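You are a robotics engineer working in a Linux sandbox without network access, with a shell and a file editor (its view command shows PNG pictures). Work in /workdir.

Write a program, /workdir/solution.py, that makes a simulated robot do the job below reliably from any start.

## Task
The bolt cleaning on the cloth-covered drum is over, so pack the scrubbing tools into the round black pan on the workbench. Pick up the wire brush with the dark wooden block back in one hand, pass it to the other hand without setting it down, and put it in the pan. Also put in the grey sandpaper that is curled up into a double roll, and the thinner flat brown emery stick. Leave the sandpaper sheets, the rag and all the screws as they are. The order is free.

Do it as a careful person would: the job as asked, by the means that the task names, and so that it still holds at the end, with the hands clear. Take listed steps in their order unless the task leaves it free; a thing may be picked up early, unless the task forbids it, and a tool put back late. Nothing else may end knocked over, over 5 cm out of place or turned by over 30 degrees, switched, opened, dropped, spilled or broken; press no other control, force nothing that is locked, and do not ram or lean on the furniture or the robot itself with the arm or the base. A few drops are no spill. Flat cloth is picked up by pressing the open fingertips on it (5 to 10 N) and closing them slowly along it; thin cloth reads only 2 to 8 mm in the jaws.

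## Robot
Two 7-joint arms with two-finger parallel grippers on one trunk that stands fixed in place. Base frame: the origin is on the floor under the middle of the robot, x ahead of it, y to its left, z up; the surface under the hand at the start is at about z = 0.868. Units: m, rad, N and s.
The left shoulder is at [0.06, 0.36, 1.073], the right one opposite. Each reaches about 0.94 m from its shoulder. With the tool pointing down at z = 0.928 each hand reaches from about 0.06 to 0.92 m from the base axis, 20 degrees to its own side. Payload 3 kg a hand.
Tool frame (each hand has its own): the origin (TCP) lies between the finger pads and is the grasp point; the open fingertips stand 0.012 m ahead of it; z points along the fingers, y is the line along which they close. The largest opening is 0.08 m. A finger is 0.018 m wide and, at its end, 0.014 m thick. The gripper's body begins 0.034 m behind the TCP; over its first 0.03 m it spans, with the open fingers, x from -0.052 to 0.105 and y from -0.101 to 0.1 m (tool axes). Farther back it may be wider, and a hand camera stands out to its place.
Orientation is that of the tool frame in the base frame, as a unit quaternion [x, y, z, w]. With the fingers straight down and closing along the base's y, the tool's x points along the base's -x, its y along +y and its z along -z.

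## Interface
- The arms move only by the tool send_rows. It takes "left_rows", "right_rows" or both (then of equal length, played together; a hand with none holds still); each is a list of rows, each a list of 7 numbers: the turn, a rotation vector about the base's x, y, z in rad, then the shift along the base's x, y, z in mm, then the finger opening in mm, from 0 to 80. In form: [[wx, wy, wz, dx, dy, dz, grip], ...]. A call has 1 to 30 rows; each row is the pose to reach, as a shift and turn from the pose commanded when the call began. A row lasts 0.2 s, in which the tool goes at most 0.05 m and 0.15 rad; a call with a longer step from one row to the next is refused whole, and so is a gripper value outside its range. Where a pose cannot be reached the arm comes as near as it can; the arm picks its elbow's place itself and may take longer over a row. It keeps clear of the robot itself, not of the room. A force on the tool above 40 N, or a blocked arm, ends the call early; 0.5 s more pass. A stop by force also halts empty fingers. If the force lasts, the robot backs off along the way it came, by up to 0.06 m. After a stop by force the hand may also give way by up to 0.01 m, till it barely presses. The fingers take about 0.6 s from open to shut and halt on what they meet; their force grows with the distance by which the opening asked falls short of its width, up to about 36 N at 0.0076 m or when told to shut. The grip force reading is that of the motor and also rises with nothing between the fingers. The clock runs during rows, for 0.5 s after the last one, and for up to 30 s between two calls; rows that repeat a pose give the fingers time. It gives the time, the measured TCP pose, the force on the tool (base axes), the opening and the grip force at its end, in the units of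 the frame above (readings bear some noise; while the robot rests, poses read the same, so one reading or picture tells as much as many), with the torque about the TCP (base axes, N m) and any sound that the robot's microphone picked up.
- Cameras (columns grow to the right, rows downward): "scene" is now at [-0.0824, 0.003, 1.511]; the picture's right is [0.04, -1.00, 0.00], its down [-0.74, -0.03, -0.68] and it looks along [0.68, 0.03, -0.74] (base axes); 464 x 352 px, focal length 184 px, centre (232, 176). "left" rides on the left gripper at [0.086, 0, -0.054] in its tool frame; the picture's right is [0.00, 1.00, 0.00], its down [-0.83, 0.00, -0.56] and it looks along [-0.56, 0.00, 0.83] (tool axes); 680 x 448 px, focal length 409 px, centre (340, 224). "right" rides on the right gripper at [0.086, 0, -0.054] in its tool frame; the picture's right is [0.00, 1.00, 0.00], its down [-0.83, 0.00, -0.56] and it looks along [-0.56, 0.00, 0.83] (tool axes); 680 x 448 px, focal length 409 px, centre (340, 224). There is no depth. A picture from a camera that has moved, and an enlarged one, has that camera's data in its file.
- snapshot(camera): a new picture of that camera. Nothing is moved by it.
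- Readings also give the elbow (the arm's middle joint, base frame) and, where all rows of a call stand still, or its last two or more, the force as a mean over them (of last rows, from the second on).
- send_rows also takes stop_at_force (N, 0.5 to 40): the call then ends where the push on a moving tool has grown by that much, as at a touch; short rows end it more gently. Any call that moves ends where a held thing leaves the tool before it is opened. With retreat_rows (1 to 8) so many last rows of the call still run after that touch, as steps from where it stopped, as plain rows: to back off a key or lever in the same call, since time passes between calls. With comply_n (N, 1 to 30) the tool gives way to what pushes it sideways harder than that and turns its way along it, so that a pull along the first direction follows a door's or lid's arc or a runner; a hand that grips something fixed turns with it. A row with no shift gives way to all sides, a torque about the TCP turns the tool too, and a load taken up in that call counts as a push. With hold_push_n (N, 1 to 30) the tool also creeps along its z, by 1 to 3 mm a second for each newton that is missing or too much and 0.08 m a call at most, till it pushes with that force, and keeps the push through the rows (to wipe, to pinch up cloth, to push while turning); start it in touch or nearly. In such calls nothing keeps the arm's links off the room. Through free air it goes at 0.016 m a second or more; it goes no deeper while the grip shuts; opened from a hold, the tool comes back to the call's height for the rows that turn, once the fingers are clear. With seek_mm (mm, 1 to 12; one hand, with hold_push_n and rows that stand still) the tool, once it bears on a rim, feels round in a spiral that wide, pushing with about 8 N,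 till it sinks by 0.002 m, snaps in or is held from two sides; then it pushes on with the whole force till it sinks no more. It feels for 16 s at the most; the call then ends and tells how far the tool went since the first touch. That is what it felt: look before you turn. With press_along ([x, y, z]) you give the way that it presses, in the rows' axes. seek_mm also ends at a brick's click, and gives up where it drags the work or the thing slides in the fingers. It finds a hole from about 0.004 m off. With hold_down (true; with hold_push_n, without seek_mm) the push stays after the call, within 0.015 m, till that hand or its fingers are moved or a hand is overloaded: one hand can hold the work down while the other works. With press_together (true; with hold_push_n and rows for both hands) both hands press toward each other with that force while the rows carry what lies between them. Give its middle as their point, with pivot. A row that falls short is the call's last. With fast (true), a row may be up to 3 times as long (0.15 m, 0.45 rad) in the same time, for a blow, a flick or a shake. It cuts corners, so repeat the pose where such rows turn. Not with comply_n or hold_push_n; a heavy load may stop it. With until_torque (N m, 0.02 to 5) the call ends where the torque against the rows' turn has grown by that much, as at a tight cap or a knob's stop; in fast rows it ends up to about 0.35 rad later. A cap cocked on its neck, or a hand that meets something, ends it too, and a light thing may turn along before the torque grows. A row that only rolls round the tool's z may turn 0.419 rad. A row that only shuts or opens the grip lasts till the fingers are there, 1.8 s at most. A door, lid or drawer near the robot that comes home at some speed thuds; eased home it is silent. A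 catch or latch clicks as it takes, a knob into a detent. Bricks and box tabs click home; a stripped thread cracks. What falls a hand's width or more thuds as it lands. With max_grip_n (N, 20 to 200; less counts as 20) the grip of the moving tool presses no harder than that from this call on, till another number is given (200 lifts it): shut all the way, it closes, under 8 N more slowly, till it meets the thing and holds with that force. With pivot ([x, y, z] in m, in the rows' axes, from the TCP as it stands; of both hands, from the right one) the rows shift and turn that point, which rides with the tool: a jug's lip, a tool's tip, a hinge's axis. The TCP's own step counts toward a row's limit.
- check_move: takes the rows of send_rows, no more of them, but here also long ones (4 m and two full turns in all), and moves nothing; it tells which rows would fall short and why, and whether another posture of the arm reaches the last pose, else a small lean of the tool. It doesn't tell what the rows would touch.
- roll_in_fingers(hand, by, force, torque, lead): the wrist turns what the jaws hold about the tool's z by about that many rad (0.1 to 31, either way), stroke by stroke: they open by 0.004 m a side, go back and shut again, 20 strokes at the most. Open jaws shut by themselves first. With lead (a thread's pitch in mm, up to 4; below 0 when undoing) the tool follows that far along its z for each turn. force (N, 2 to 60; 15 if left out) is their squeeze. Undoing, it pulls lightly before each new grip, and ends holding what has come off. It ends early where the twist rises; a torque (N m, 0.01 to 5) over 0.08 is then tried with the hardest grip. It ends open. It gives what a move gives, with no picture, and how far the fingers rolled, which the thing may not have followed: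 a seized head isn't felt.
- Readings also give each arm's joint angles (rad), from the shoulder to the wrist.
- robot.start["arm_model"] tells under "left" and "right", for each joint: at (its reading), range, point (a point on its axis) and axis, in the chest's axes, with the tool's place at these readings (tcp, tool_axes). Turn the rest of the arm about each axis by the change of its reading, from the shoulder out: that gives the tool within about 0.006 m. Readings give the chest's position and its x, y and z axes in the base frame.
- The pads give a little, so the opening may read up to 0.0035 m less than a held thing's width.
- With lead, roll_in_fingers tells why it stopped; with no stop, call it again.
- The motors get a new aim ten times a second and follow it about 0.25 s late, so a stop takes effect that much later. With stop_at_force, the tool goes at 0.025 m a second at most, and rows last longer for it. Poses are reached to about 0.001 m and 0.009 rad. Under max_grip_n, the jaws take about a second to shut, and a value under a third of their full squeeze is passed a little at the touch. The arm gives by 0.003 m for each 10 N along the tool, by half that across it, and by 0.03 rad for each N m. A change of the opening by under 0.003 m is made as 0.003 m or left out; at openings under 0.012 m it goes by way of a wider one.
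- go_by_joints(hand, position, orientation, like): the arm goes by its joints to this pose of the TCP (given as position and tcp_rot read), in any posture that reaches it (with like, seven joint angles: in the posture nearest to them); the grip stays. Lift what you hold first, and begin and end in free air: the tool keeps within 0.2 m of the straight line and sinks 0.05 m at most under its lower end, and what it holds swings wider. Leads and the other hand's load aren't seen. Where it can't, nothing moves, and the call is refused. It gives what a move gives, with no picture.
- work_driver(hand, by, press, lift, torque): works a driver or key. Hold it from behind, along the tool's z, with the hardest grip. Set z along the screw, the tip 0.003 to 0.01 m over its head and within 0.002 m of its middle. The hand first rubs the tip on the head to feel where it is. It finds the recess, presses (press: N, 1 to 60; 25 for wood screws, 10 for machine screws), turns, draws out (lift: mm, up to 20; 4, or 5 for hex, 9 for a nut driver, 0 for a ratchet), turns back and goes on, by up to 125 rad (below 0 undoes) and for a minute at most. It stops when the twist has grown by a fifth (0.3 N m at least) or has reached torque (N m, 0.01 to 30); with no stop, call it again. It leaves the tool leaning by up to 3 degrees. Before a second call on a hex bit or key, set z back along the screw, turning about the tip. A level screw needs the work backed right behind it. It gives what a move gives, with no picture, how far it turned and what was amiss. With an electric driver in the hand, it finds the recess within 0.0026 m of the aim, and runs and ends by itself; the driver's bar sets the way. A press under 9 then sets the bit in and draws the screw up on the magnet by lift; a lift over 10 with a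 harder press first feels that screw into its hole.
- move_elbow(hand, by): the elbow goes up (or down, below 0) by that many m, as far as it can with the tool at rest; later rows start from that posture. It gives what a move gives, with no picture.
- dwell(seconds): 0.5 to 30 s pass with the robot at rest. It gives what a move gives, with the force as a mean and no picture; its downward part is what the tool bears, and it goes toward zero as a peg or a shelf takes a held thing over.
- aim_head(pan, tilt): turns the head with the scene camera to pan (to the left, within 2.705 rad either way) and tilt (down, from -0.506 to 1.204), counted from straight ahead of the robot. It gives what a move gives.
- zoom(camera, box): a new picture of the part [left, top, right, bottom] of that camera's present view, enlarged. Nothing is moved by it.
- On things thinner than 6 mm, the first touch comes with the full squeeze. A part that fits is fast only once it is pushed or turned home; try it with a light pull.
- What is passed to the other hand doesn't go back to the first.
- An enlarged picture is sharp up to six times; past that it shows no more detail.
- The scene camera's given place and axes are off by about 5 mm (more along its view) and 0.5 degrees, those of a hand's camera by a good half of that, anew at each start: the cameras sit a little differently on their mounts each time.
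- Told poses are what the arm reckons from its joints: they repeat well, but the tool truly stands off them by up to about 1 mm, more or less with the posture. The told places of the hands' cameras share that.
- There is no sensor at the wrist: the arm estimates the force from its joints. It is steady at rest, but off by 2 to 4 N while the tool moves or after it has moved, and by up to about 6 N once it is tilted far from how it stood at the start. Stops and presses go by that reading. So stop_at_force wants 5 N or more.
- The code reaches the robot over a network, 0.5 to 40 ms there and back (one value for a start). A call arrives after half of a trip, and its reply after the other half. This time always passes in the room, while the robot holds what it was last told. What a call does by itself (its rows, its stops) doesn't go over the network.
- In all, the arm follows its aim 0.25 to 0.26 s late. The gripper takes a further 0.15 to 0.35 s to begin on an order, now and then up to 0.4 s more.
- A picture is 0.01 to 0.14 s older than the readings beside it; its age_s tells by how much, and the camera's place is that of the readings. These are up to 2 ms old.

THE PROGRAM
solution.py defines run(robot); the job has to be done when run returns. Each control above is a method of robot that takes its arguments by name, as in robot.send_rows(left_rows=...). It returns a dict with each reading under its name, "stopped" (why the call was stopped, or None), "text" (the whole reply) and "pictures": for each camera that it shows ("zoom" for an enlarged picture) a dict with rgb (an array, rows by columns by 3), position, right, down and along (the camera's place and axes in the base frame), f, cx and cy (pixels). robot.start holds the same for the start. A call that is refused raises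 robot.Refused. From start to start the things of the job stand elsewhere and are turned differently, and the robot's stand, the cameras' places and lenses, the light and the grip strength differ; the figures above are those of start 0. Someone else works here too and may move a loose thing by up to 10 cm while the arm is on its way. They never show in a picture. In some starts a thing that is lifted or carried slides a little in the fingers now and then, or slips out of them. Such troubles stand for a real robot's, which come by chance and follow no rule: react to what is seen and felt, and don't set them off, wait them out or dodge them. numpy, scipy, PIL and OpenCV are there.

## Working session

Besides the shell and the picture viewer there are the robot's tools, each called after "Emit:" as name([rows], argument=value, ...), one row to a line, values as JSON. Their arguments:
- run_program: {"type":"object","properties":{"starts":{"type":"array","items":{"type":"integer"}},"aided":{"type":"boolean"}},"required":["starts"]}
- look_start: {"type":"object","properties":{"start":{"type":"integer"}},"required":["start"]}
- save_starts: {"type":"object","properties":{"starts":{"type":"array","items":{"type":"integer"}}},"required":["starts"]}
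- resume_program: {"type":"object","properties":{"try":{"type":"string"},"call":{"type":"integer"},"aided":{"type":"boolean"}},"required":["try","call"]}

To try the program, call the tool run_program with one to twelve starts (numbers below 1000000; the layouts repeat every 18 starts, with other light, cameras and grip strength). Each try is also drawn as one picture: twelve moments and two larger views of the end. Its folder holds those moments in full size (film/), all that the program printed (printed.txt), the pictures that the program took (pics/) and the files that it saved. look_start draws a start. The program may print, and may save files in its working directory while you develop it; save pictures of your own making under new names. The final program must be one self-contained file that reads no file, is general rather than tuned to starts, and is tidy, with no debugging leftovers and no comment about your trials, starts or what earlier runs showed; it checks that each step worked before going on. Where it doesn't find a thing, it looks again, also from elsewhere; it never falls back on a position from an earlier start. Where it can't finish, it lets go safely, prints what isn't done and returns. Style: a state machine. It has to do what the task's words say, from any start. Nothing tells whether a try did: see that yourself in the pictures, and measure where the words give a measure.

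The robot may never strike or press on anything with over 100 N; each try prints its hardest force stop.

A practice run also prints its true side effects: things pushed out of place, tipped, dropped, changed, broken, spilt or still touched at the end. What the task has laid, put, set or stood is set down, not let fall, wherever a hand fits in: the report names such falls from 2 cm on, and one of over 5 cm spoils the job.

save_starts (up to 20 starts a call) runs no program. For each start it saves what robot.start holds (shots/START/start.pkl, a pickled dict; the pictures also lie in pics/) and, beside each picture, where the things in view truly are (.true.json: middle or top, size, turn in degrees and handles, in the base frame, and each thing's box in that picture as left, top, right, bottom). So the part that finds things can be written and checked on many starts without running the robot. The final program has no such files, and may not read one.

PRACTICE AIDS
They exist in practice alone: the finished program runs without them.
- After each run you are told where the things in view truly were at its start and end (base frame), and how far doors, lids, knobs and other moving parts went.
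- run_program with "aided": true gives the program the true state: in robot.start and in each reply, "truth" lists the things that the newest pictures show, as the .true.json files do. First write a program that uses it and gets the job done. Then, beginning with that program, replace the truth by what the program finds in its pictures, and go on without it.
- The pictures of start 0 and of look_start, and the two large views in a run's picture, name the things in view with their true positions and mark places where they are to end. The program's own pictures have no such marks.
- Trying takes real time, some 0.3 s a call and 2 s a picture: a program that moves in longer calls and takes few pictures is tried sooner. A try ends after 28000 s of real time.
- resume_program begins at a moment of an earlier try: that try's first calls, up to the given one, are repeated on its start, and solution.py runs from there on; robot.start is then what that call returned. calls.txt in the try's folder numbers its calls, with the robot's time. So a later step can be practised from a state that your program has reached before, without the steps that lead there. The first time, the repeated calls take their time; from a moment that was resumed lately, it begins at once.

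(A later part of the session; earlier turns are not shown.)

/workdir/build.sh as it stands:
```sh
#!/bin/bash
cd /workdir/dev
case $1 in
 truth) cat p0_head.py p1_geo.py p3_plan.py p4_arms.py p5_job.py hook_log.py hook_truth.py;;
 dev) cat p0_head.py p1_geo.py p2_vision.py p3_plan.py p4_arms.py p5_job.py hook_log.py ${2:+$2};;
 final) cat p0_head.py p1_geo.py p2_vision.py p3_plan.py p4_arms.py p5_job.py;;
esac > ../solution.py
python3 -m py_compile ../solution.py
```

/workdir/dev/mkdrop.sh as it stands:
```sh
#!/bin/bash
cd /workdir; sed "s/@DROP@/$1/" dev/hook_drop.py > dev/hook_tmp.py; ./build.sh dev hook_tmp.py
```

View /workdir/runs/024_start323/film.png

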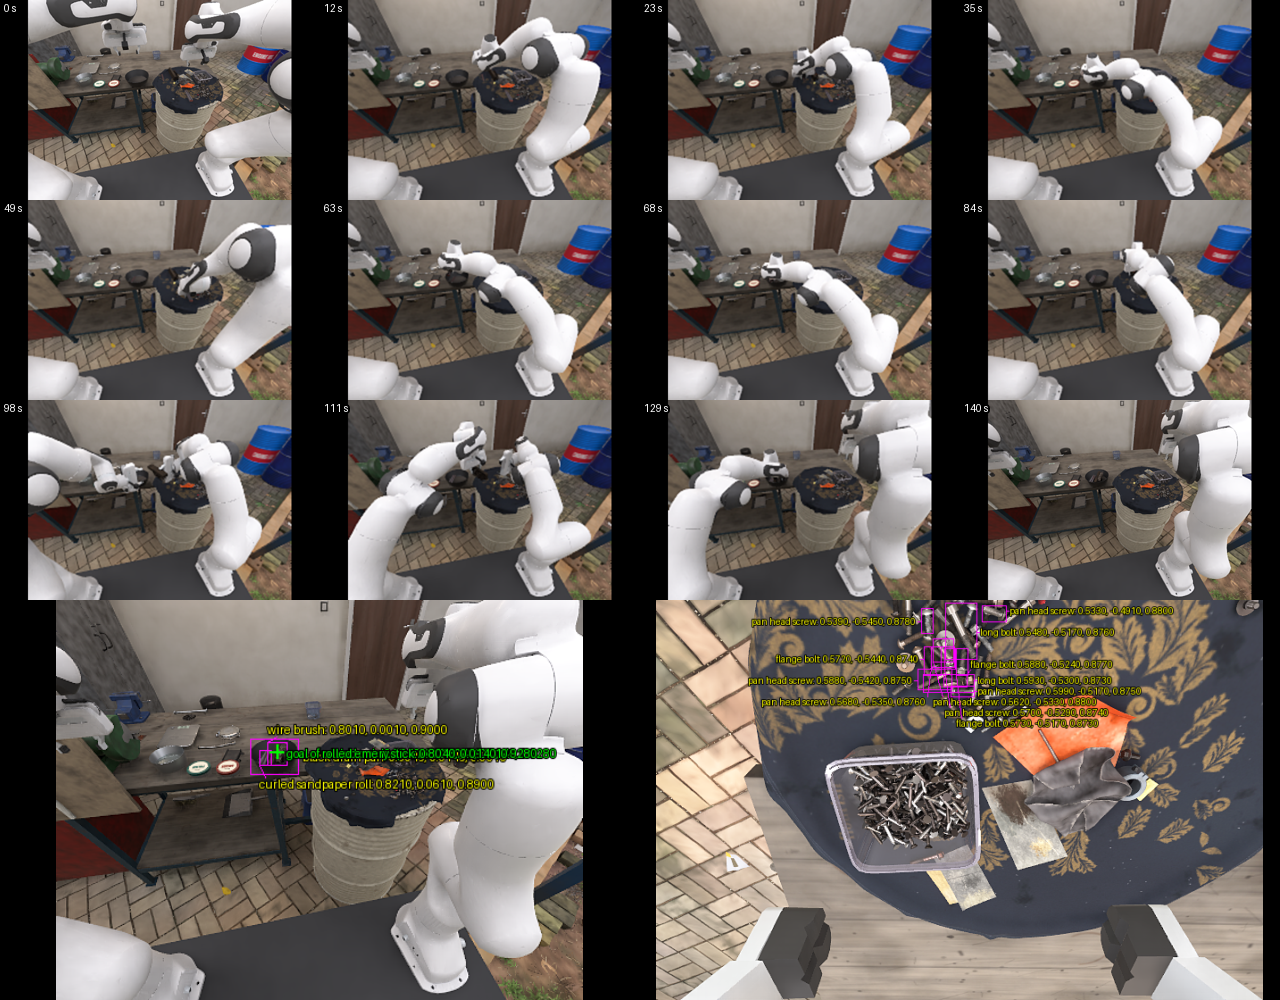

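```bash
cd /workdir && sed -n 1,62p runs/024_start322/log.txt | cut -c1-130 | grep -v " n[0-9]* " ; for s in 305 306 307 311; do echo == $s; ls runs/023_start$s/*.png | xargs -n1 basename | tr '\n' ' '; done; cat dev/mont.py
```

```text
STATE SURVEY None
  #0 PIC v01_SURVEY_l
      match black pan [0.807 0.055] b 0 0.78 0.98 -> 0.78
      match emery stick [ 0.743 -0.145] b 0 0.95 1.00 -> 0.95
      match sandpaper roll [ 0.517 -0.149] b 0 0.54 0.42 -> -1.00
      match wire brush [ 0.761 -0.248] b -1 0.56 0.47 -> -1.00
    SEE emery stick [ 0.7434 -0.1447] yaw -2 b 0 
    SEE black pan [0.8067 0.0554] yaw 0 b 0 
  #0 PIC v02_SURVEY_r
      match black pan [0.802 0.049] b 0 0.89 0.16 -> -1.00
      match emery stick [ 0.742 -0.144] b 0 0.99 1.00 -> 0.99
      match sandpaper roll [ 0.531 -0.178] b 0 0.86 0.79 -> -1.00
      match wire brush [ 0.75  -0.256] b -1 0.50 0.96 -> -1.00
    SEE emery stick [ 0.7421 -0.1441] yaw -2 b 0 
  #3 PIC v03_SURVEY_r
      match sandpaper roll [ 0.534 -0.18 ] b 0 0.87 1.00 -> 0.87
      match wire brush [0.256 0.06 ] b 0 0.46 0.84 -> -1.00
    SEE sandpaper roll [ 0.5335 -0.1802] yaw 121 b 0 
  #5 PIC v04_SURVEY_r
      match sandpaper roll [ 0.533 -0.18 ] b 0 0.88 1.00 -> 0.88
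      match wire brush [0.202 0.076] b -1 0.66 0.32 -> -1.00
    SEE sandpaper roll [ 0.533  -0.1799] yaw 121 b 0 
  #8 PIC v05_SURVEY_l
  #11 PIC v06_SURVEY_r
      match sandpaper roll [ 0.495 -0.116] b 0 0.80 0.32 -> -1.00
      match sandpaper roll [ 0.514 -0.15 ] b 0 0.80 0.32 -> -1.00
  #14 PIC v07_SURVEY_l
  #17 PIC v08_SURVEY_r
      match emery stick [ 0.741 -0.144] b 0 1.00 0.86 -> 0.97
      match sandpaper roll [ 0.532 -0.178] b 0 0.79 1.00 -> 0.79
      match sandpaper roll [ 0.651 -0.288] b 0 0.43 0.65 -> -1.00
      match wire brush [ 0.752 -0.244] b 0 0.76 0.29 -> -1.00
    SEE emery stick [ 0.7409 -0.1443] yaw -1 b 0 
    SEE sandpaper roll [ 0.5318 -0.1776] yaw 120 b 0 
  #19 PIC v09_SURVEY_r
      match emery stick [ 0.74  -0.143] b 0 1.00 0.47 -> -1.00
      match sandpaper roll [ 0.53  -0.174] b 0 0.88 0.83 -> -1.00
  #22 PIC v10_SURVEY_l
  #25 PIC v11_SURVEY_r
      match black pan [0.806 0.051] b 0 0.81 0.68 -> 0.75
      match black pan [0.805 0.052] b 0 0.82 0.68 -> 0.76
      match emery stick [ 0.741 -0.145] b 0 0.98 1.00 -> 0.98
      match wire brush [ 0.757 -0.254] b -1 0.68 1.00 -> 0.68
    SEE wire brush [ 0.7566 -0.2536] yaw 4 b -1 
    SEE emery stick [ 0.7409 -0.1447] yaw -3 b 0 
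    SEE black pan [0.8055 0.0515] yaw 0 b 0 
== 305
film.png v01_SURVEY_l.png v02_SURVEY_r.png v03_APPROACH_r.png v04_APPROACH_r.png v05_LIFT_r.png v06_CARRY_r.png v07_INSPECT_r.png v08_APPROACH_r.png v09_APPROACH_r.png v10_LIFT_r.png v11_CHOOSE_r.png v12_NUDGE_r.png v13_NUDGE_l.png v14_APPROACH_r.png v15_APPROACH_r.png v16_SHOW_l.png v17_SHOW_r.png v18_CARRY_l.png v19_INSPECT_l.png == 306
film.png v01_SURVEY_l.png v02_SURVEY_r.png v03_SURVEY_r.png v04_SURVEY_l.png v05_APPROACH_l.png v06_APPROACH_l.png v07_LIFT_l.png v08_CHOOSE_l.png v09_APPROACH_l.png v10_APPROACH_l.png v11_LIFT_l.png v12_CARRY_l.png v13_INSPECT_l.png v14_APPROACH_l.png v15_APPROACH_r.png v16_APPROACH_r.png v17_SHOW_l.png v18_SHOW_r.png v19_CARRY_l.png v20_INSPECT_l.png v21_APPROACH_l.png == 307
film.png v01_SURVEY_l.png v02_SURVEY_r.png v03_APPROACH_l.png v04_APPROACH_l.png v05_LIFT_l.png v06_CARRY_l.png v07_INSPECT_l.png v08_APPROACH_l.png v09_APPROACH_l.png v10_LIFT_l.png v11_CHOOSE_l.png v12_APPROACH_r.png v13_APPROACH_r.png v14_SHOW_l.png v15_SHOW_r.png v16_CARRY_l.png v17_INSPECT_l.png == 311
film.png v01_SURVEY_l.png v02_SURVEY_r.png v03_SURVEY_r.png v04_SURVEY_r.png v05_APPROACH_l.png v06_APPROACH_l.png v07_LIFT_l.png v08_CARRY_l.png v09_INSPECT_l.png v10_APPROACH_l.png v11_APPROACH_l.png v12_LIFT_l.png v13_CHOOSE_l.png v14_APPROACH_l.png v15_APPROACH_l.png v16_APPROACH_r.png v17_APPROACH_r.png v18_APPROACH_l.png v19_APPROACH_l.png v20_APPROACH_l.png v21_APPROACH_l.png v22_APPROACH_r.png v23_APPROACH_r.png v24_APPROACH_l.png v25_APPROACH_l.png v26_APPROACH_r.png v27_APPROACH_r.png v28_APPROACH_l.png v29_APPROACH_l.png v30_APPROACH_r.png v31_APPROACH_r.png v32_APPROACH_r.png v33_APPROACH_r.png v34_SHOW_l.png v35_SHOW_r.png v36_CARRY_l.png v37_INSPECT_l.png import cv2,numpy as np,sys,glob
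def mont(ims,cols,w,out='/workdir/tmp/m.png',labels=None):
    L=[]
    for i,im in enumerate(ims):
        lab=labels[i] if labels else None
        if isinstance(im,str): lab=lab or '/'.join(im.split('/')[-2:])[:-4]; im=cv2.imread(im)
        im=cv2.resize(im,(w,int(round(w*im.shape[0]/im.shape[1]))),interpolation=cv2.INTER_AREA)
        if lab: cv2.putText(im,lab,(3,12),0,0.4,(0,255,0),1)
        L.append(im)
    h=max(i.shape[0] for i in L); L=[np.pad(i,((0,h-i.shape[0]),(0,0),(0,0))) for i in L]
    while len(L)%cols: L.append(L[0]*0)
    cv2.imwrite(out,np.vstack([np.hstack(L[i:i+cols]) for i in range(0,len(L),cols)]))
if __name__=='__main__': mont(sys.argv[3:],int(sys.argv[1]),int(sys.argv[2]))
```

```bash
cd /workdir && python3 dev/mont.py 3 560 runs/023_start305/v1[123]*.png runs/023_start306/v{08,13,14}*.png runs/023_start307/v11*.png runs/023_start311/v1[35]*.png; for s in 305 306 307; do echo == $s; sed -n '/INJECT/,$p' runs/023_start$s/log.txt | grep -v "match\|inhand\| n[0-9]* " | head -40 | cut -c1-170; done
```

```text
== 305
INJECT drop sandpaper roll CARRY at [-0.001 -0.1    0.115]
   MOVED rolled emery stick [0.825, 0.055, 0.877] 157.0 -> [0.827, 0.061, 0.877] 158.0 tilt 0
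PRINT carry: the sandpaper roll left the right hand
STATE RECOVER sandpaper roll
STATE CHOOSE sandpaper roll
  #40 PIC v11_CHOOSE_r
    SEE sandpaper roll [ 0.8023 -0.008 ] yaw 81 b 0 err [1. 0.]
    SEE emery stick [0.8286 0.0621] yaw 158 b 0 err [2. 1.]
    SEE black pan [0.802  0.0129] yaw 0 b 0 err [ 1. -1.]
    NUDGE [21.  4.] ('left', array([12., -2.]), np.float64(0.08), array([ 0.17,  0.2 , -0.96]))
STATE NUDGE sandpaper roll
  #42 PIC v12_NUDGE_r
    SEE sandpaper roll [ 0.8015 -0.0099] yaw 80 b 0 err [ 1. -2.]
    SEE emery stick [0.8281 0.061 ] yaw 158 b 0 err [ 1. -0.]
    SEE black pan [0.8014 0.0135] yaw 0 b 0 err [ 0. -0.]
    NUDGE [23.  4.] ('left', array([12., -2.]), np.float64(0.08), array([ 0.07, -0.38, -0.92]))
   MOVED curled sandpaper roll [0.801, -0.008, 0.88] -97.0 -> [0.809, -0.008, 0.88] -95.0 tilt 0
  #50 PIC v13_NUDGE_l
    SEE sandpaper roll [ 0.8088 -0.0079] yaw 83 b 0 err [-0.  0.]
    SEE emery stick [0.8279 0.0621] yaw 158 b 0 err [1. 0.]
    SEE black pan [0.8013 0.0136] yaw 0 b 0 err [ 0. -0.]
STATE CHOOSE sandpaper roll
    NUDGE [20. 10.] None
STATE APPROACH wire brush
  #53 PIC v14_APPROACH_r
    SEE wire brush [ 0.8294 -0.3349] yaw 5 b -1 err [ 3. -1.]
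  #55 PIC v15_APPROACH_r
    SEE wire brush [ 0.8255 -0.3354] yaw 4 b -1 err [-0. -1.]
STATE GRASP wire brush
   grasp right [ 0.8096 -0.3366  0.906 ] along -16 pitch -0 sign -1 open 75 cost 7.9 lean 0 head 0.0
STATE LIFT wire brush
STATE SHOW wire brush
  #63 PIC v16_SHOW_l
    MEASURE wire brush  [ 4.  0. -1.] 1
STATE PASS wire brush
STATE SHOW wire brush
  #72 PIC v17_SHOW_r
    MEASURE wire brush  [-4.  0. -0.] 1
STATE CARRY wire brush
  #74 move_elbow {'hand': 'right', 'by': 0.3} [ 1.1  0.8 -1.8  1.9  0.7  1.5 -0.8] -> [ 1.7  0.1 -2.   1.9  0.1  1.3 -0.4] None
== 306
INJECT drop emery stick CARRY at [-0.054 -0.082  0.115]
PRINT carry: the emery stick left the left hand
STATE RECOVER emery stick
STATE CHOOSE emery stick
  #25 PIC v08_CHOOSE_l
    SEE black pan [0.7756 0.1775] yaw 0 b 0 err [1. 1.]
    SEE wire brush [ 0.699  -0.0962] yaw 2 b -1 err [3. 3.]
    SEE emery stick [0.7692 0.0802] yaw 165 b 0 err [22. -5.]
    NUDGE [ 19. -96.] None
STATE APPROACH sandpaper roll
  #27 PIC v09_APPROACH_l
    SEE sandpaper roll [0.5396 0.0029] yaw -4 b 0 err [2. 1.]
  #29 PIC v10_APPROACH_l
    SEE sandpaper roll [0.5389 0.003 ] yaw -2 b 0 err [1. 1.]
STATE GRASP sandpaper roll
   grasp left [0.5389 0.003  0.8848] along 0 pitch -0 sign 1 open 45 cost 4.2 lean 0 head 0.0
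STATE LIFT sandpaper roll
    ONCLOTH True
  #36 PIC v11_LIFT_l
    GROUND 0.05
STATE CARRY sandpaper roll
  #39 PIC v12_CARRY_l
    PANCHECK 1.00 0.18 [0. 1.]
    MEASURE sandpaper roll same [0. 0. 0.] 0
STATE SET_DOWN sandpaper roll
   placing [0.7871 0.2226 0.8918] roll -11 gap 2 cost 4.2
   MOVED curled sandpaper roll [0.787, 0.223, 0.885] 165.0 -> [0.786, 0.222, 0.881] 163.0 tilt 0
STATE INSPECT sandpaper roll
  #46 PIC v13_INSPECT_l
    SEE black pan [0.7755 0.1785] yaw 0 b 0 err [0. 2.]
    SEE sandpaper roll [0.7894 0.2217] yaw 162 b 0 err [ 3. -0.]
    SEE emery stick [0.7558 0.0524] yaw 164 b 0 err [  9. -33.]
STATE CHOOSE sandpaper roll
STATE APPROACH emery stick
  #48 PIC v14_APPROACH_l
    SEE emery stick [0.7631 0.0902] yaw 164 b 0 err [16.  5.]
PRINT approach: there is no room to grasp the emery stick
STATE RECOVER emery stick
STATE CHOOSE emery stick
    NUDGE [ 13. -88.] None
== 307
INJECT drop sandpaper roll CARRY at [-0.05  -0.073  0.115]
PRINT carry: the sandpaper roll left the left hand
STATE RECOVER sandpaper roll
  #39 move_elbow {'hand': 'left', 'by': 0.3} [-0.   0.9  0.6  1.2 -0.4  0.9 -2.9] -> [ 0.2  0.8  0.2  1.3 -0.   0.9 -3.1] None
STATE CHOOSE sandpaper roll
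  #41 PIC v11_CHOOSE_l
    SEE sandpaper roll [0.8069 0.0798] yaw 137 b 0 err [-2.  3.]
    SEE black pan [0.8389 0.1071] yaw 0 b 0 err [-1. -1.]
    NUDGE [ -5. -42.] None
STATE APPROACH wire brush
  #45 PIC v12_APPROACH_r
    SEE wire brush [ 0.735  -0.2469] yaw 6 b -1 err [ 4. -1.]
  #47 PIC v13_APPROACH_r
    SEE wire brush [ 0.7358 -0.2475] yaw 6 b -1 err [ 5. -1.]
STATE GRASP wire brush
   grasp right [ 0.7498 -0.2461  0.906 ] along 14 pitch -0 sign 1 open 75 cost 5.1 lean 0 head 0.0
STATE LIFT wire brush
STATE SHOW wire brush
  #55 PIC v14_SHOW_l
    MEASURE wire brush  [-6.  0. -1.] 1
STATE PASS wire brush
STATE SHOW wire brush
  #64 PIC v15_SHOW_r
    MEASURE wire brush  [ 2. -0. -0.] 0
STATE CARRY wire brush
  #68 PIC v16_CARRY_l
    PANCHECK 0.95 0.32 [1. 0.]
STATE SET_DOWN wire brush
   placing [0.8264 0.1251 0.9211] roll 0 gap 0 cost 6.5
   MOVED wire brush [0.843, 0.122, 0.907] -11.0 -> [0.844, 0.124, 0.902] -12.0 tilt 77
   MOVED curled sandpaper roll [0.809, 0.076, 0.884] -44.0 -> [0.809, 0.073, 0.884] -43.0 tilt 164
STATE INSPECT wire brush
  #75 PIC v17_INSPECT_l
    SEE wire brush [0.8468 0.1259] yaw -12 b 1 err [3. 2.]
    SEE sandpaper roll [0.8074 0.0713] yaw 138 b 0 err [-2. -2.]
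    SEE black pan [0.8388 0.108 ] yaw 0 b 0 err [-1. -0.]
STATE CHOOSE wire brush
    NUDGE [  1. -48.] None
STATE FINISH sandpaper roll
PRINT The emery stick is in the pan.
```

View /workdir/tmp/m.png

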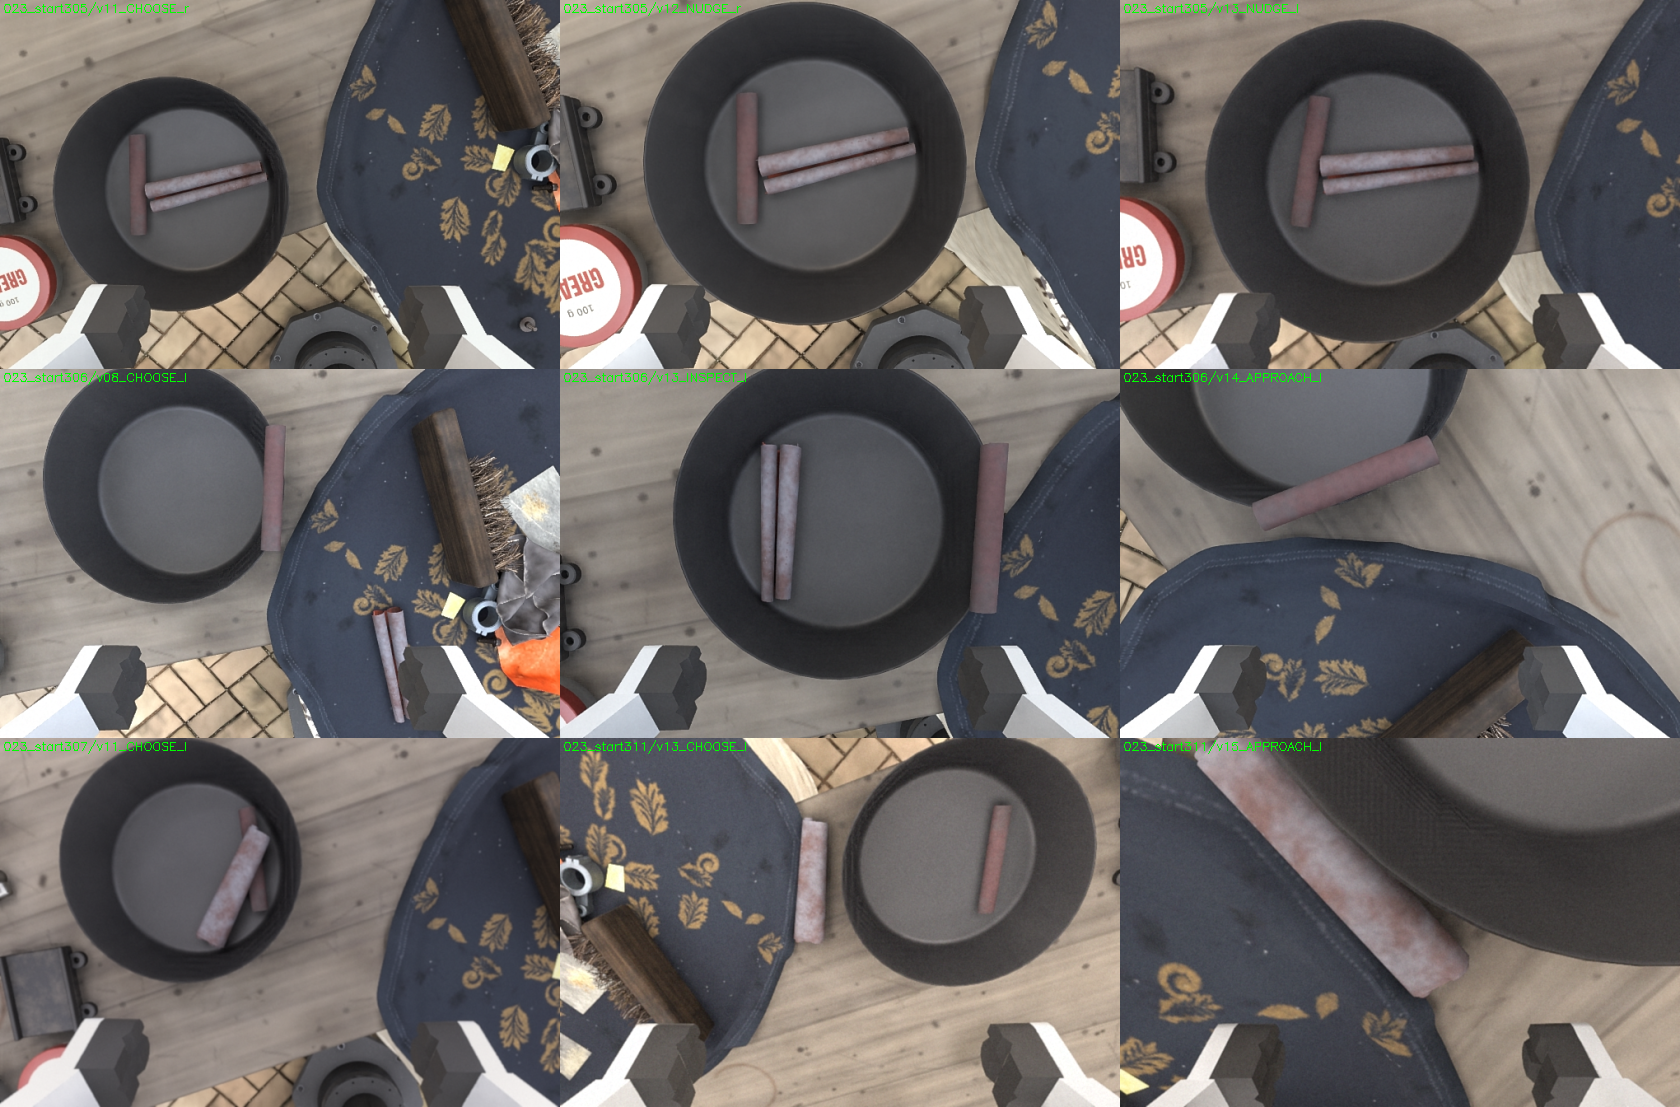

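```bash
cd /workdir && sed -n '/INJECT/,$p' runs/023_start311/log.txt | grep "grasp \|STOP\|SEE sand\|SEE black\|MOVED" | head -44 | cut -c1-230 | sed 's/q \[[^]]*\]//'; cat dev/tmc.py dev/data.py; cat dev/tplan.py
```

```text
    SEE sandpaper roll [0.6671 0.0725] yaw 164 b 0 err [ 2. -0.]
    SEE black pan [0.6762 0.2053] yaw 0 b 0 err [-1. -2.]
    SEE sandpaper roll [0.6668 0.0715] yaw 163 b 0 err [ 2. -1.]
    SEE black pan [0.6768 0.2041] yaw 0 b 0 err [-0. -3.]
    SEE sandpaper roll [0.6674 0.0717] yaw 164 b 0 err [ 2. -1.]
   grasp left [0.6962 0.0632 0.8851] along -30 pitch 4 sign 1 open 69 cost 18.8 lean 0 head 0.0
  #50 t84.4 l n11 [0.6965, 0.0629, 0.8942]  F [0.6, 1.2, 1.6] gap 0.0689 0.1 STOP stopped in row 11 (left hand): the force on the tool changed by as much as was asked; the commanded pose now 
    SEE sandpaper roll [0.6661 0.0726] yaw 163 b 0 err [1. 1.]
    SEE black pan [0.6764 0.2047] yaw 0 b 0 err [-1. -2.]
    SEE sandpaper roll [0.6655 0.0713] yaw 164 b 0 err [ 1. -1.]
   grasp right [0.6944 0.0633 0.8853] along -30 pitch 8 sign 1 open 69 cost 24.4 lean -0 head 0.0
  #57 t99.1 r n11 [0.6952, 0.0637, 0.8954]  F [-0.8, -0.2, 1.0] gap 0.0689 0.0 STOP stopped in row 11 (right hand): the force on the tool changed by as much as was asked; the commanded pose now
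    SEE sandpaper roll [0.6664 0.0716] yaw 163 b 0 err [ 1. -0.]
    SEE black pan [0.6762 0.2047] yaw 0 b 0 err [-1. -2.]
    SEE sandpaper roll [0.6666 0.0723] yaw 162 b 0 err [2. 0.]
   grasp left [0.6952 0.0631 0.8851] along -30 pitch 4 sign 1 open 69 cost 23.8 lean 0 head 0.0
  #64 t114.7 l n12 [0.6956, 0.0635, 0.8939]  F [-0.3, 0.1, 1.1] gap 0.0689 0.2 STOP stopped in row 12 (left hand): the force on the tool changed by as much as was asked; the commanded pose no
    SEE sandpaper roll [0.6671 0.0713] yaw 163 b 0 err [ 2. -1.]
    SEE black pan [0.6757 0.2048] yaw 0 b 0 err [-1. -2.]
    SEE sandpaper roll [0.6674 0.072 ] yaw 163 b 0 err [ 2. -0.]
   grasp left [0.7065 0.0599 0.8856] along -41 pitch 15 sign 1 open 56 cost 27.3 lean 0 head 0.0
  #70 t124.8 l n12 [0.7063, 0.0594, 0.8954]  F [0.5, 0.7, 2.3] gap 0.0567 0.0 STOP stopped in row 12 (left hand): the force on the tool changed by as much as was asked; the commanded pose now
    SEE sandpaper roll [0.6661 0.0725] yaw 163 b 0 err [1. 0.]
    SEE black pan [0.6763 0.2048] yaw 0 b 0 err [-1. -2.]
    SEE sandpaper roll [0.6668 0.0722] yaw 163 b 0 err [2. 0.]
   grasp right [0.7058 0.0597 0.8856] along -41 pitch 15 sign 1 open 56 cost 28.6 lean 4 head 1.6
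  #77 t139.1 r n11 [0.7056, 0.0598, 0.8987]  F [-1.9, -1.1, 0.3] gap 0.0559 0.4 STOP stopped in row 11 (right hand): the force on the tool changed by as much as was asked; the commanded pose no
    SEE sandpaper roll [0.6666 0.0715] yaw 163 b 0 err [ 2. -0.]
    SEE black pan [0.6768 0.2041] yaw 0 b 0 err [-0. -3.]
    SEE sandpaper roll [0.6669 0.0718] yaw 163 b 0 err [ 2. -0.]
   grasp left [0.6956 0.063  0.8851] along -30 pitch 4 sign 1 open 69 cost 31.2 lean 0 head 0.0
  #84 t153.2 l n12 [0.6959, 0.0629, 0.8939]  F [-1.1, 1.6, 2.7] gap 0.0686 0.3 STOP stopped in row 12 (left hand): the force on the tool changed by as much as was asked; the commanded pose no
    SEE sandpaper roll [0.6642 0.073 ] yaw 163 b 0 err [-1.  1.]
    SEE black pan [0.6763 0.2048] yaw 0 b 0 err [-1. -2.]
    SEE sandpaper roll [0.6651 0.0712] yaw 164 b 0 err [ 0. -1.]
   grasp right [0.694  0.0631 0.8853] along -30 pitch 8 sign 1 open 69 cost 31.9 lean -0 head 0.0
  #91 t168.0 r n11 [0.6935, 0.0633, 0.8957]  F [-0.2, 1.6, -0.4] gap 0.0689 0.0 STOP stopped in row 11 (right hand): the force on the tool changed by as much as was asked; the commanded pose n
    SEE sandpaper roll [0.6665 0.0717] yaw 163 b 0 err [ 2. -0.]
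    SEE black pan [0.6757 0.2048] yaw 0 b 0 err [-1. -2.]
    SEE sandpaper roll [0.6661 0.0723] yaw 162 b 0 err [1. 0.]
   grasp left [0.7051 0.0599 0.8851] along -41 pitch 4 sign 1 open 69 cost 35.4 lean 0 head 0.0
  #98 t183.3 l n11 [0.7053, 0.0592, 0.894]  F [-0.8, 0.5, 1.9] gap 0.0686 0.1 STOP stopped in row 11 (left hand): the force on the tool changed by as much as was asked; the commanded pose now
    SEE sandpaper roll [0.6643 0.0728] yaw 163 b 0 err [-1.  1.]
    SEE black pan [0.6761 0.2049] yaw 0 b 0 err [-1. -2.]
import sys; sys.path.insert(0,'/workdir/dev')
from tplan import *
rng=np.random.default_rng(int(sys.argv[3]) if len(sys.argv)>3 else 0)
kind={'s':STICK,'r':ROLL}[sys.argv[1][0]]; inside=sys.argv[1][1]=='i'
res=[]
for it in range(int(sys.argv[2])):
    s=rng.integers(18); sc=load(s)
    if kind is ROLL: sim(sc,(STICK,))
    del sc.spots[kind]
    while True:
        xy=sc.pan+(rng.uniform(-.07,.07,2) if inside else heading(rng.uniform(-2.2,0))*rng.uniform(.1,.2)); yaw=rng.uniform(0,np.pi)
        sp=Spot(kind,xy,yaw); pts=transform(sp.pose,lattice(np.linspace(-.5,.5,9)*kind.length,np.array([-.5,.5])*kind.width,[0]))
        r=np.linalg.norm(pts[:,:2]-sc.pan,axis=1)
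        other=any((np.abs(o.local(pts))<[o.kind.length/2,o.kind.width/2]).all(1).any() for o in sc.spots.values() if o.kind is not PAN)
        if (r.max()<0.089 if inside else r.min()>0.091) and not other: break
    sc.update({kind:sp}); tr=[]; t=time.time()
    for n in range(4):
        sp=sc.spots[kind]; tr.append('(%.0f,%.0f)'%tuple(np.abs(sp.local(sc.pan))*1000))
        g=plan_grasp(sp,sc,HANDS,False)
        if g: tr.append('grasp c%.0f'%g.cost); break
        nd=plan_nudge(sp,sc)
        if nd is None and BRUSH in sc.spots and not inside: del sc.spots[BRUSH]; tr.append('nobrush'); continue
        if nd is None: break
        tr.append('push o%.0f'%(nd.opening*1000)); sc.update({kind:replace(sp,xy=sp.xy+nd.shift-unit(nd.shift)*NUDGE_RUN_UP)})
    res.append((g is not None,n,g.cost if g else np.nan))
    if not g: print(s,np.round(sc.pan,2),np.round(xy-sc.pan,2),'yaw %.0f'%np.degrees(yaw),*tr,'%.1fs'%(time.time()-t))
res=np.array(res); print(sys.argv[1],'ok',res[:,0].mean(),'pushes',np.bincount(res[:,1].astype(int)),'median cost',np.nanmedian(res[:,2]))
import glob,pickle,cv2,numpy as np,os,sys
sys.path.insert(0,'/workdir/dev')
def parts(*names):
    g={}
    exec(compile(''.join(open(f'/workdir/dev/{n}.py').read() for n in names),'parts','exec'),sys.modules['__main__'].__dict__)
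N={'roll':'curled sandpaper roll','stick':'rolled emery stick','brush':'wire brush','pan':'black drain pan'}
def files(pat='*',runs=('004','005','011')):
    return [f for r in runs for f in sorted(glob.glob(f'/workdir/runs/{r}_start*/v{pat}.pkl')) if not ('005_start0/' in f and int(os.path.basename(f)[1:3])>8)]
def load(f):
    d=pickle.load(open(f,'rb')); d['pic']['rgb']=cv2.imread(f[:-3]+'png')[...,::-1].copy(); d['name']=f[14:-4]; return d
def shots(hands=('left','right')):
    import json
    for s in sorted(int(x) for x in os.listdir('/workdir/shots')):
        st=pickle.load(open(f'/workdir/shots/{s}/start.pkl','rb')); T={}
        for c in('scene','left','right'):
            for t in json.load(open(f'/workdir/shots/{s}/pics/000_{c}.true.json'))['things']:
                if t['name'] in N.values(): T[t['name']]=dict(t,fresh=True)
        for h in hands: yield dict(pic=st['pictures'][h],hand=h,truth=T,reading=st,holds={},kind=None,name=f's{s}/v00_START_{h[0]}')
_cams={}
def mkview(d):
    G=sys.modules['__main__']; h=d['hand']
    def tg(x): return G.make_pose(x['reading'][h+'_position'],G.Rotation.from_quat(x['reading'][h+'_tcp_rot']).as_matrix()),x['reading'][h+'_finger_gap']
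    run=d['name'].split('/')[0]
    if (run,h) not in _cams:
        d0=d if run[0]=='s' else load(sorted(glob.glob(f'/workdir/runs/{run}/v*_{h[0]}.pkl'))[0])
        _cams[run,h]=G.HandCamera(d0['pic'],*tg(d0))
    tool,gap=tg(d); v=_cams[run,h].view(d['pic'],tool,gap); d['tool']=tool
    if h in d['holds']:
        name,pose,b=d['holds'][h]; kind=[k for k in G.KINDS if k.name==name][0]
        for _,s in G.PARTS[kind]: v.hide(G.transform(tool@pose,s*[1,b or 1,1]),14)
    return v
import json,time,sys
exec(''.join(open(f'/workdir/dev/{n}.py').read() for n in ('p0_head','p1_geo','p3_plan')))
NAMES={ROLL:'curled sandpaper roll',STICK:'rolled emery stick',BRUSH:'wire brush',PAN:'black drain pan'}
def load(s):
    T={}
    for c in ['scene','left','right']:
        for t in json.load(open(f'/workdir/shots/{s}/pics/000_{c}.true.json'))['things']: T[t['name']]=t
    sc=Scene(); sc.update({k:Spot(k,np.array(T[n]['centre'][:2]),np.radians(T[n]['yaw']),CLOTH_Z,-1 if k is BRUSH else 0) for k,n in NAMES.items()}); return sc
def sim(sc,order=KINDS):
    out=[];tot=0
    for k in order:
        g=plan_grasp(sc.spots[k],sc,HANDS,k is BRUSH)
        if g is None: out.append(f'{k.name[:5]} NONE'); continue
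        h=g.hold; rel=np.linalg.inv(sc.spots[k].pose)@g.pose
        skew=np.degrees(wrap(np.arctan2(rel[1,1],rel[0,1])-np.pi/2,np.pi))
        s=f'{h.hand[0]} a{h.sign*h.along*1000:+.0f} p{np.degrees(h.pitch):.0f} sk{skew:.0f} l{np.degrees(np.arcsin(g.pose[2,1])):.0f}'.replace('-0','0')
        if k is BRUSH: h,_=plan_receiving(h,sc,{})
        del sc.spots[k]
        pl=plan_placing(h,sc,g.pose if k is not BRUSH else make_pose([0.6,0,1],tool_rotation(0.))); T=pl.pose@h.pose
        s+=f' turn{turning_cost(h.hand,g.pose,pl.pose)*1.5:.1f} fall{(T[2,3]-PAN_FLOOR_Z-k.height/2)*1000:.0f} c{g.cost:.0f}'; tot+=g.cost
        sc.spots[k]=Spot(k,T[:2,3],np.arctan2(T[1,0],T[0,0]),PAN_FLOOR_Z,h.bristles)
        out.append(s)
    return tot,' | '.join(out)
if __name__=='__main__':
    for s in range(18):
        t=time.time(); a=sim(load(s),(STICK,ROLL,BRUSH)); t=time.time()-t; print(s,a[1],'%.0f vs %.0f'%(a[0],sim(load(s),(ROLL,STICK,BRUSH))[0]),f'{t:.1f}s')
```

```bash
cd /workdir && sed -n '/STATE GRASP wire/,$p' runs/024_start316/log.txt | grep "STATE\| n[0-9]" | cut -c1-60 | sed 's/ q .*//' ; dev/mkdrop.sh "[('b','rows',4,85)]"
```

```text
STATE GRASP wire brush
  #52 t89.7 r n12 [0.6836, -0.2035, 0.9108]
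  #53 t90.8 r n3 [0.6836, -0.2041, 0.906]
  #54 t92.6 r n1 [0.6836, -0.2038, 0.9061]
  #55 t93.5 r n2 [0.6836, -0.2038, 0.9061]
STATE LIFT wire brush
  #56 t94.6 r n3 [0.6841, -0.204, 0.9361]
  #57 t95.5 r n2 [0.6839, -0.204, 0.9832]
STATE SHOW wire brush
  #58 t101.1 l n25 [0.6116, 0.1077, 1.0628]
  #58 t101.1 r n25 [0.6772, -0.0816, 1.0754]
STATE PASS wire brush
  #60 t104.3 l n13 [0.7058, 0.0306, 1.0634]
  #60 t104.3 r n13 [0.6748, -0.0968, 1.0635]
  #61 t105.2 l n2 [0.707, -0.0184, 1.0631]
  #62 t107.9 l n11 [0.7063, -0.0697, 1.0623]
  #63 t109.5 l n1 [0.7065, -0.0694, 1.0627]
  #64 t110.4 l n2 [0.7065, -0.0695, 1.0627]
  #65 t111.5 r n1 [0.6749, -0.096, 1.0623]
  #66 t113.6 r n8 [0.6108, -0.2714, 1.0631]
STATE SHOW wire brush
  #67 t116.9 l n13 [0.7057, -0.0808, 1.0756]
  #67 t116.9 r n13 [0.611, -0.2728, 1.0631]
STATE CARRY wire brush
  #69 t120.1 r n13 [0.5802, -0.5204, 1.1584]
  #70 t123.0 l n10 [0.7482, 0.126, 0.9929]
STATE SET_DOWN wire brush
  #72 t123.9 l n2 [0.7483, 0.1261, 0.9771]
  #73 t126.6 l n11 [0.7488, 0.1264, 0.9268]
  #74 t127.7 l n10 [0.7488, 0.1262, 0.9265]
  #75 t128.8 l n1 [0.7487, 0.1261, 0.9264]
  #76 t129.9 l n3 [0.7486, 0.1264, 0.9839]
STATE INSPECT wire brush
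  #77 t131.1 l n3 [0.7044, 0.1409, 1.0653]
STATE CHOOSE wire brush
STATE FINISH wire brush
  #79 t135.2 l n10 [0.5803, 0.5187, 1.1573]
```

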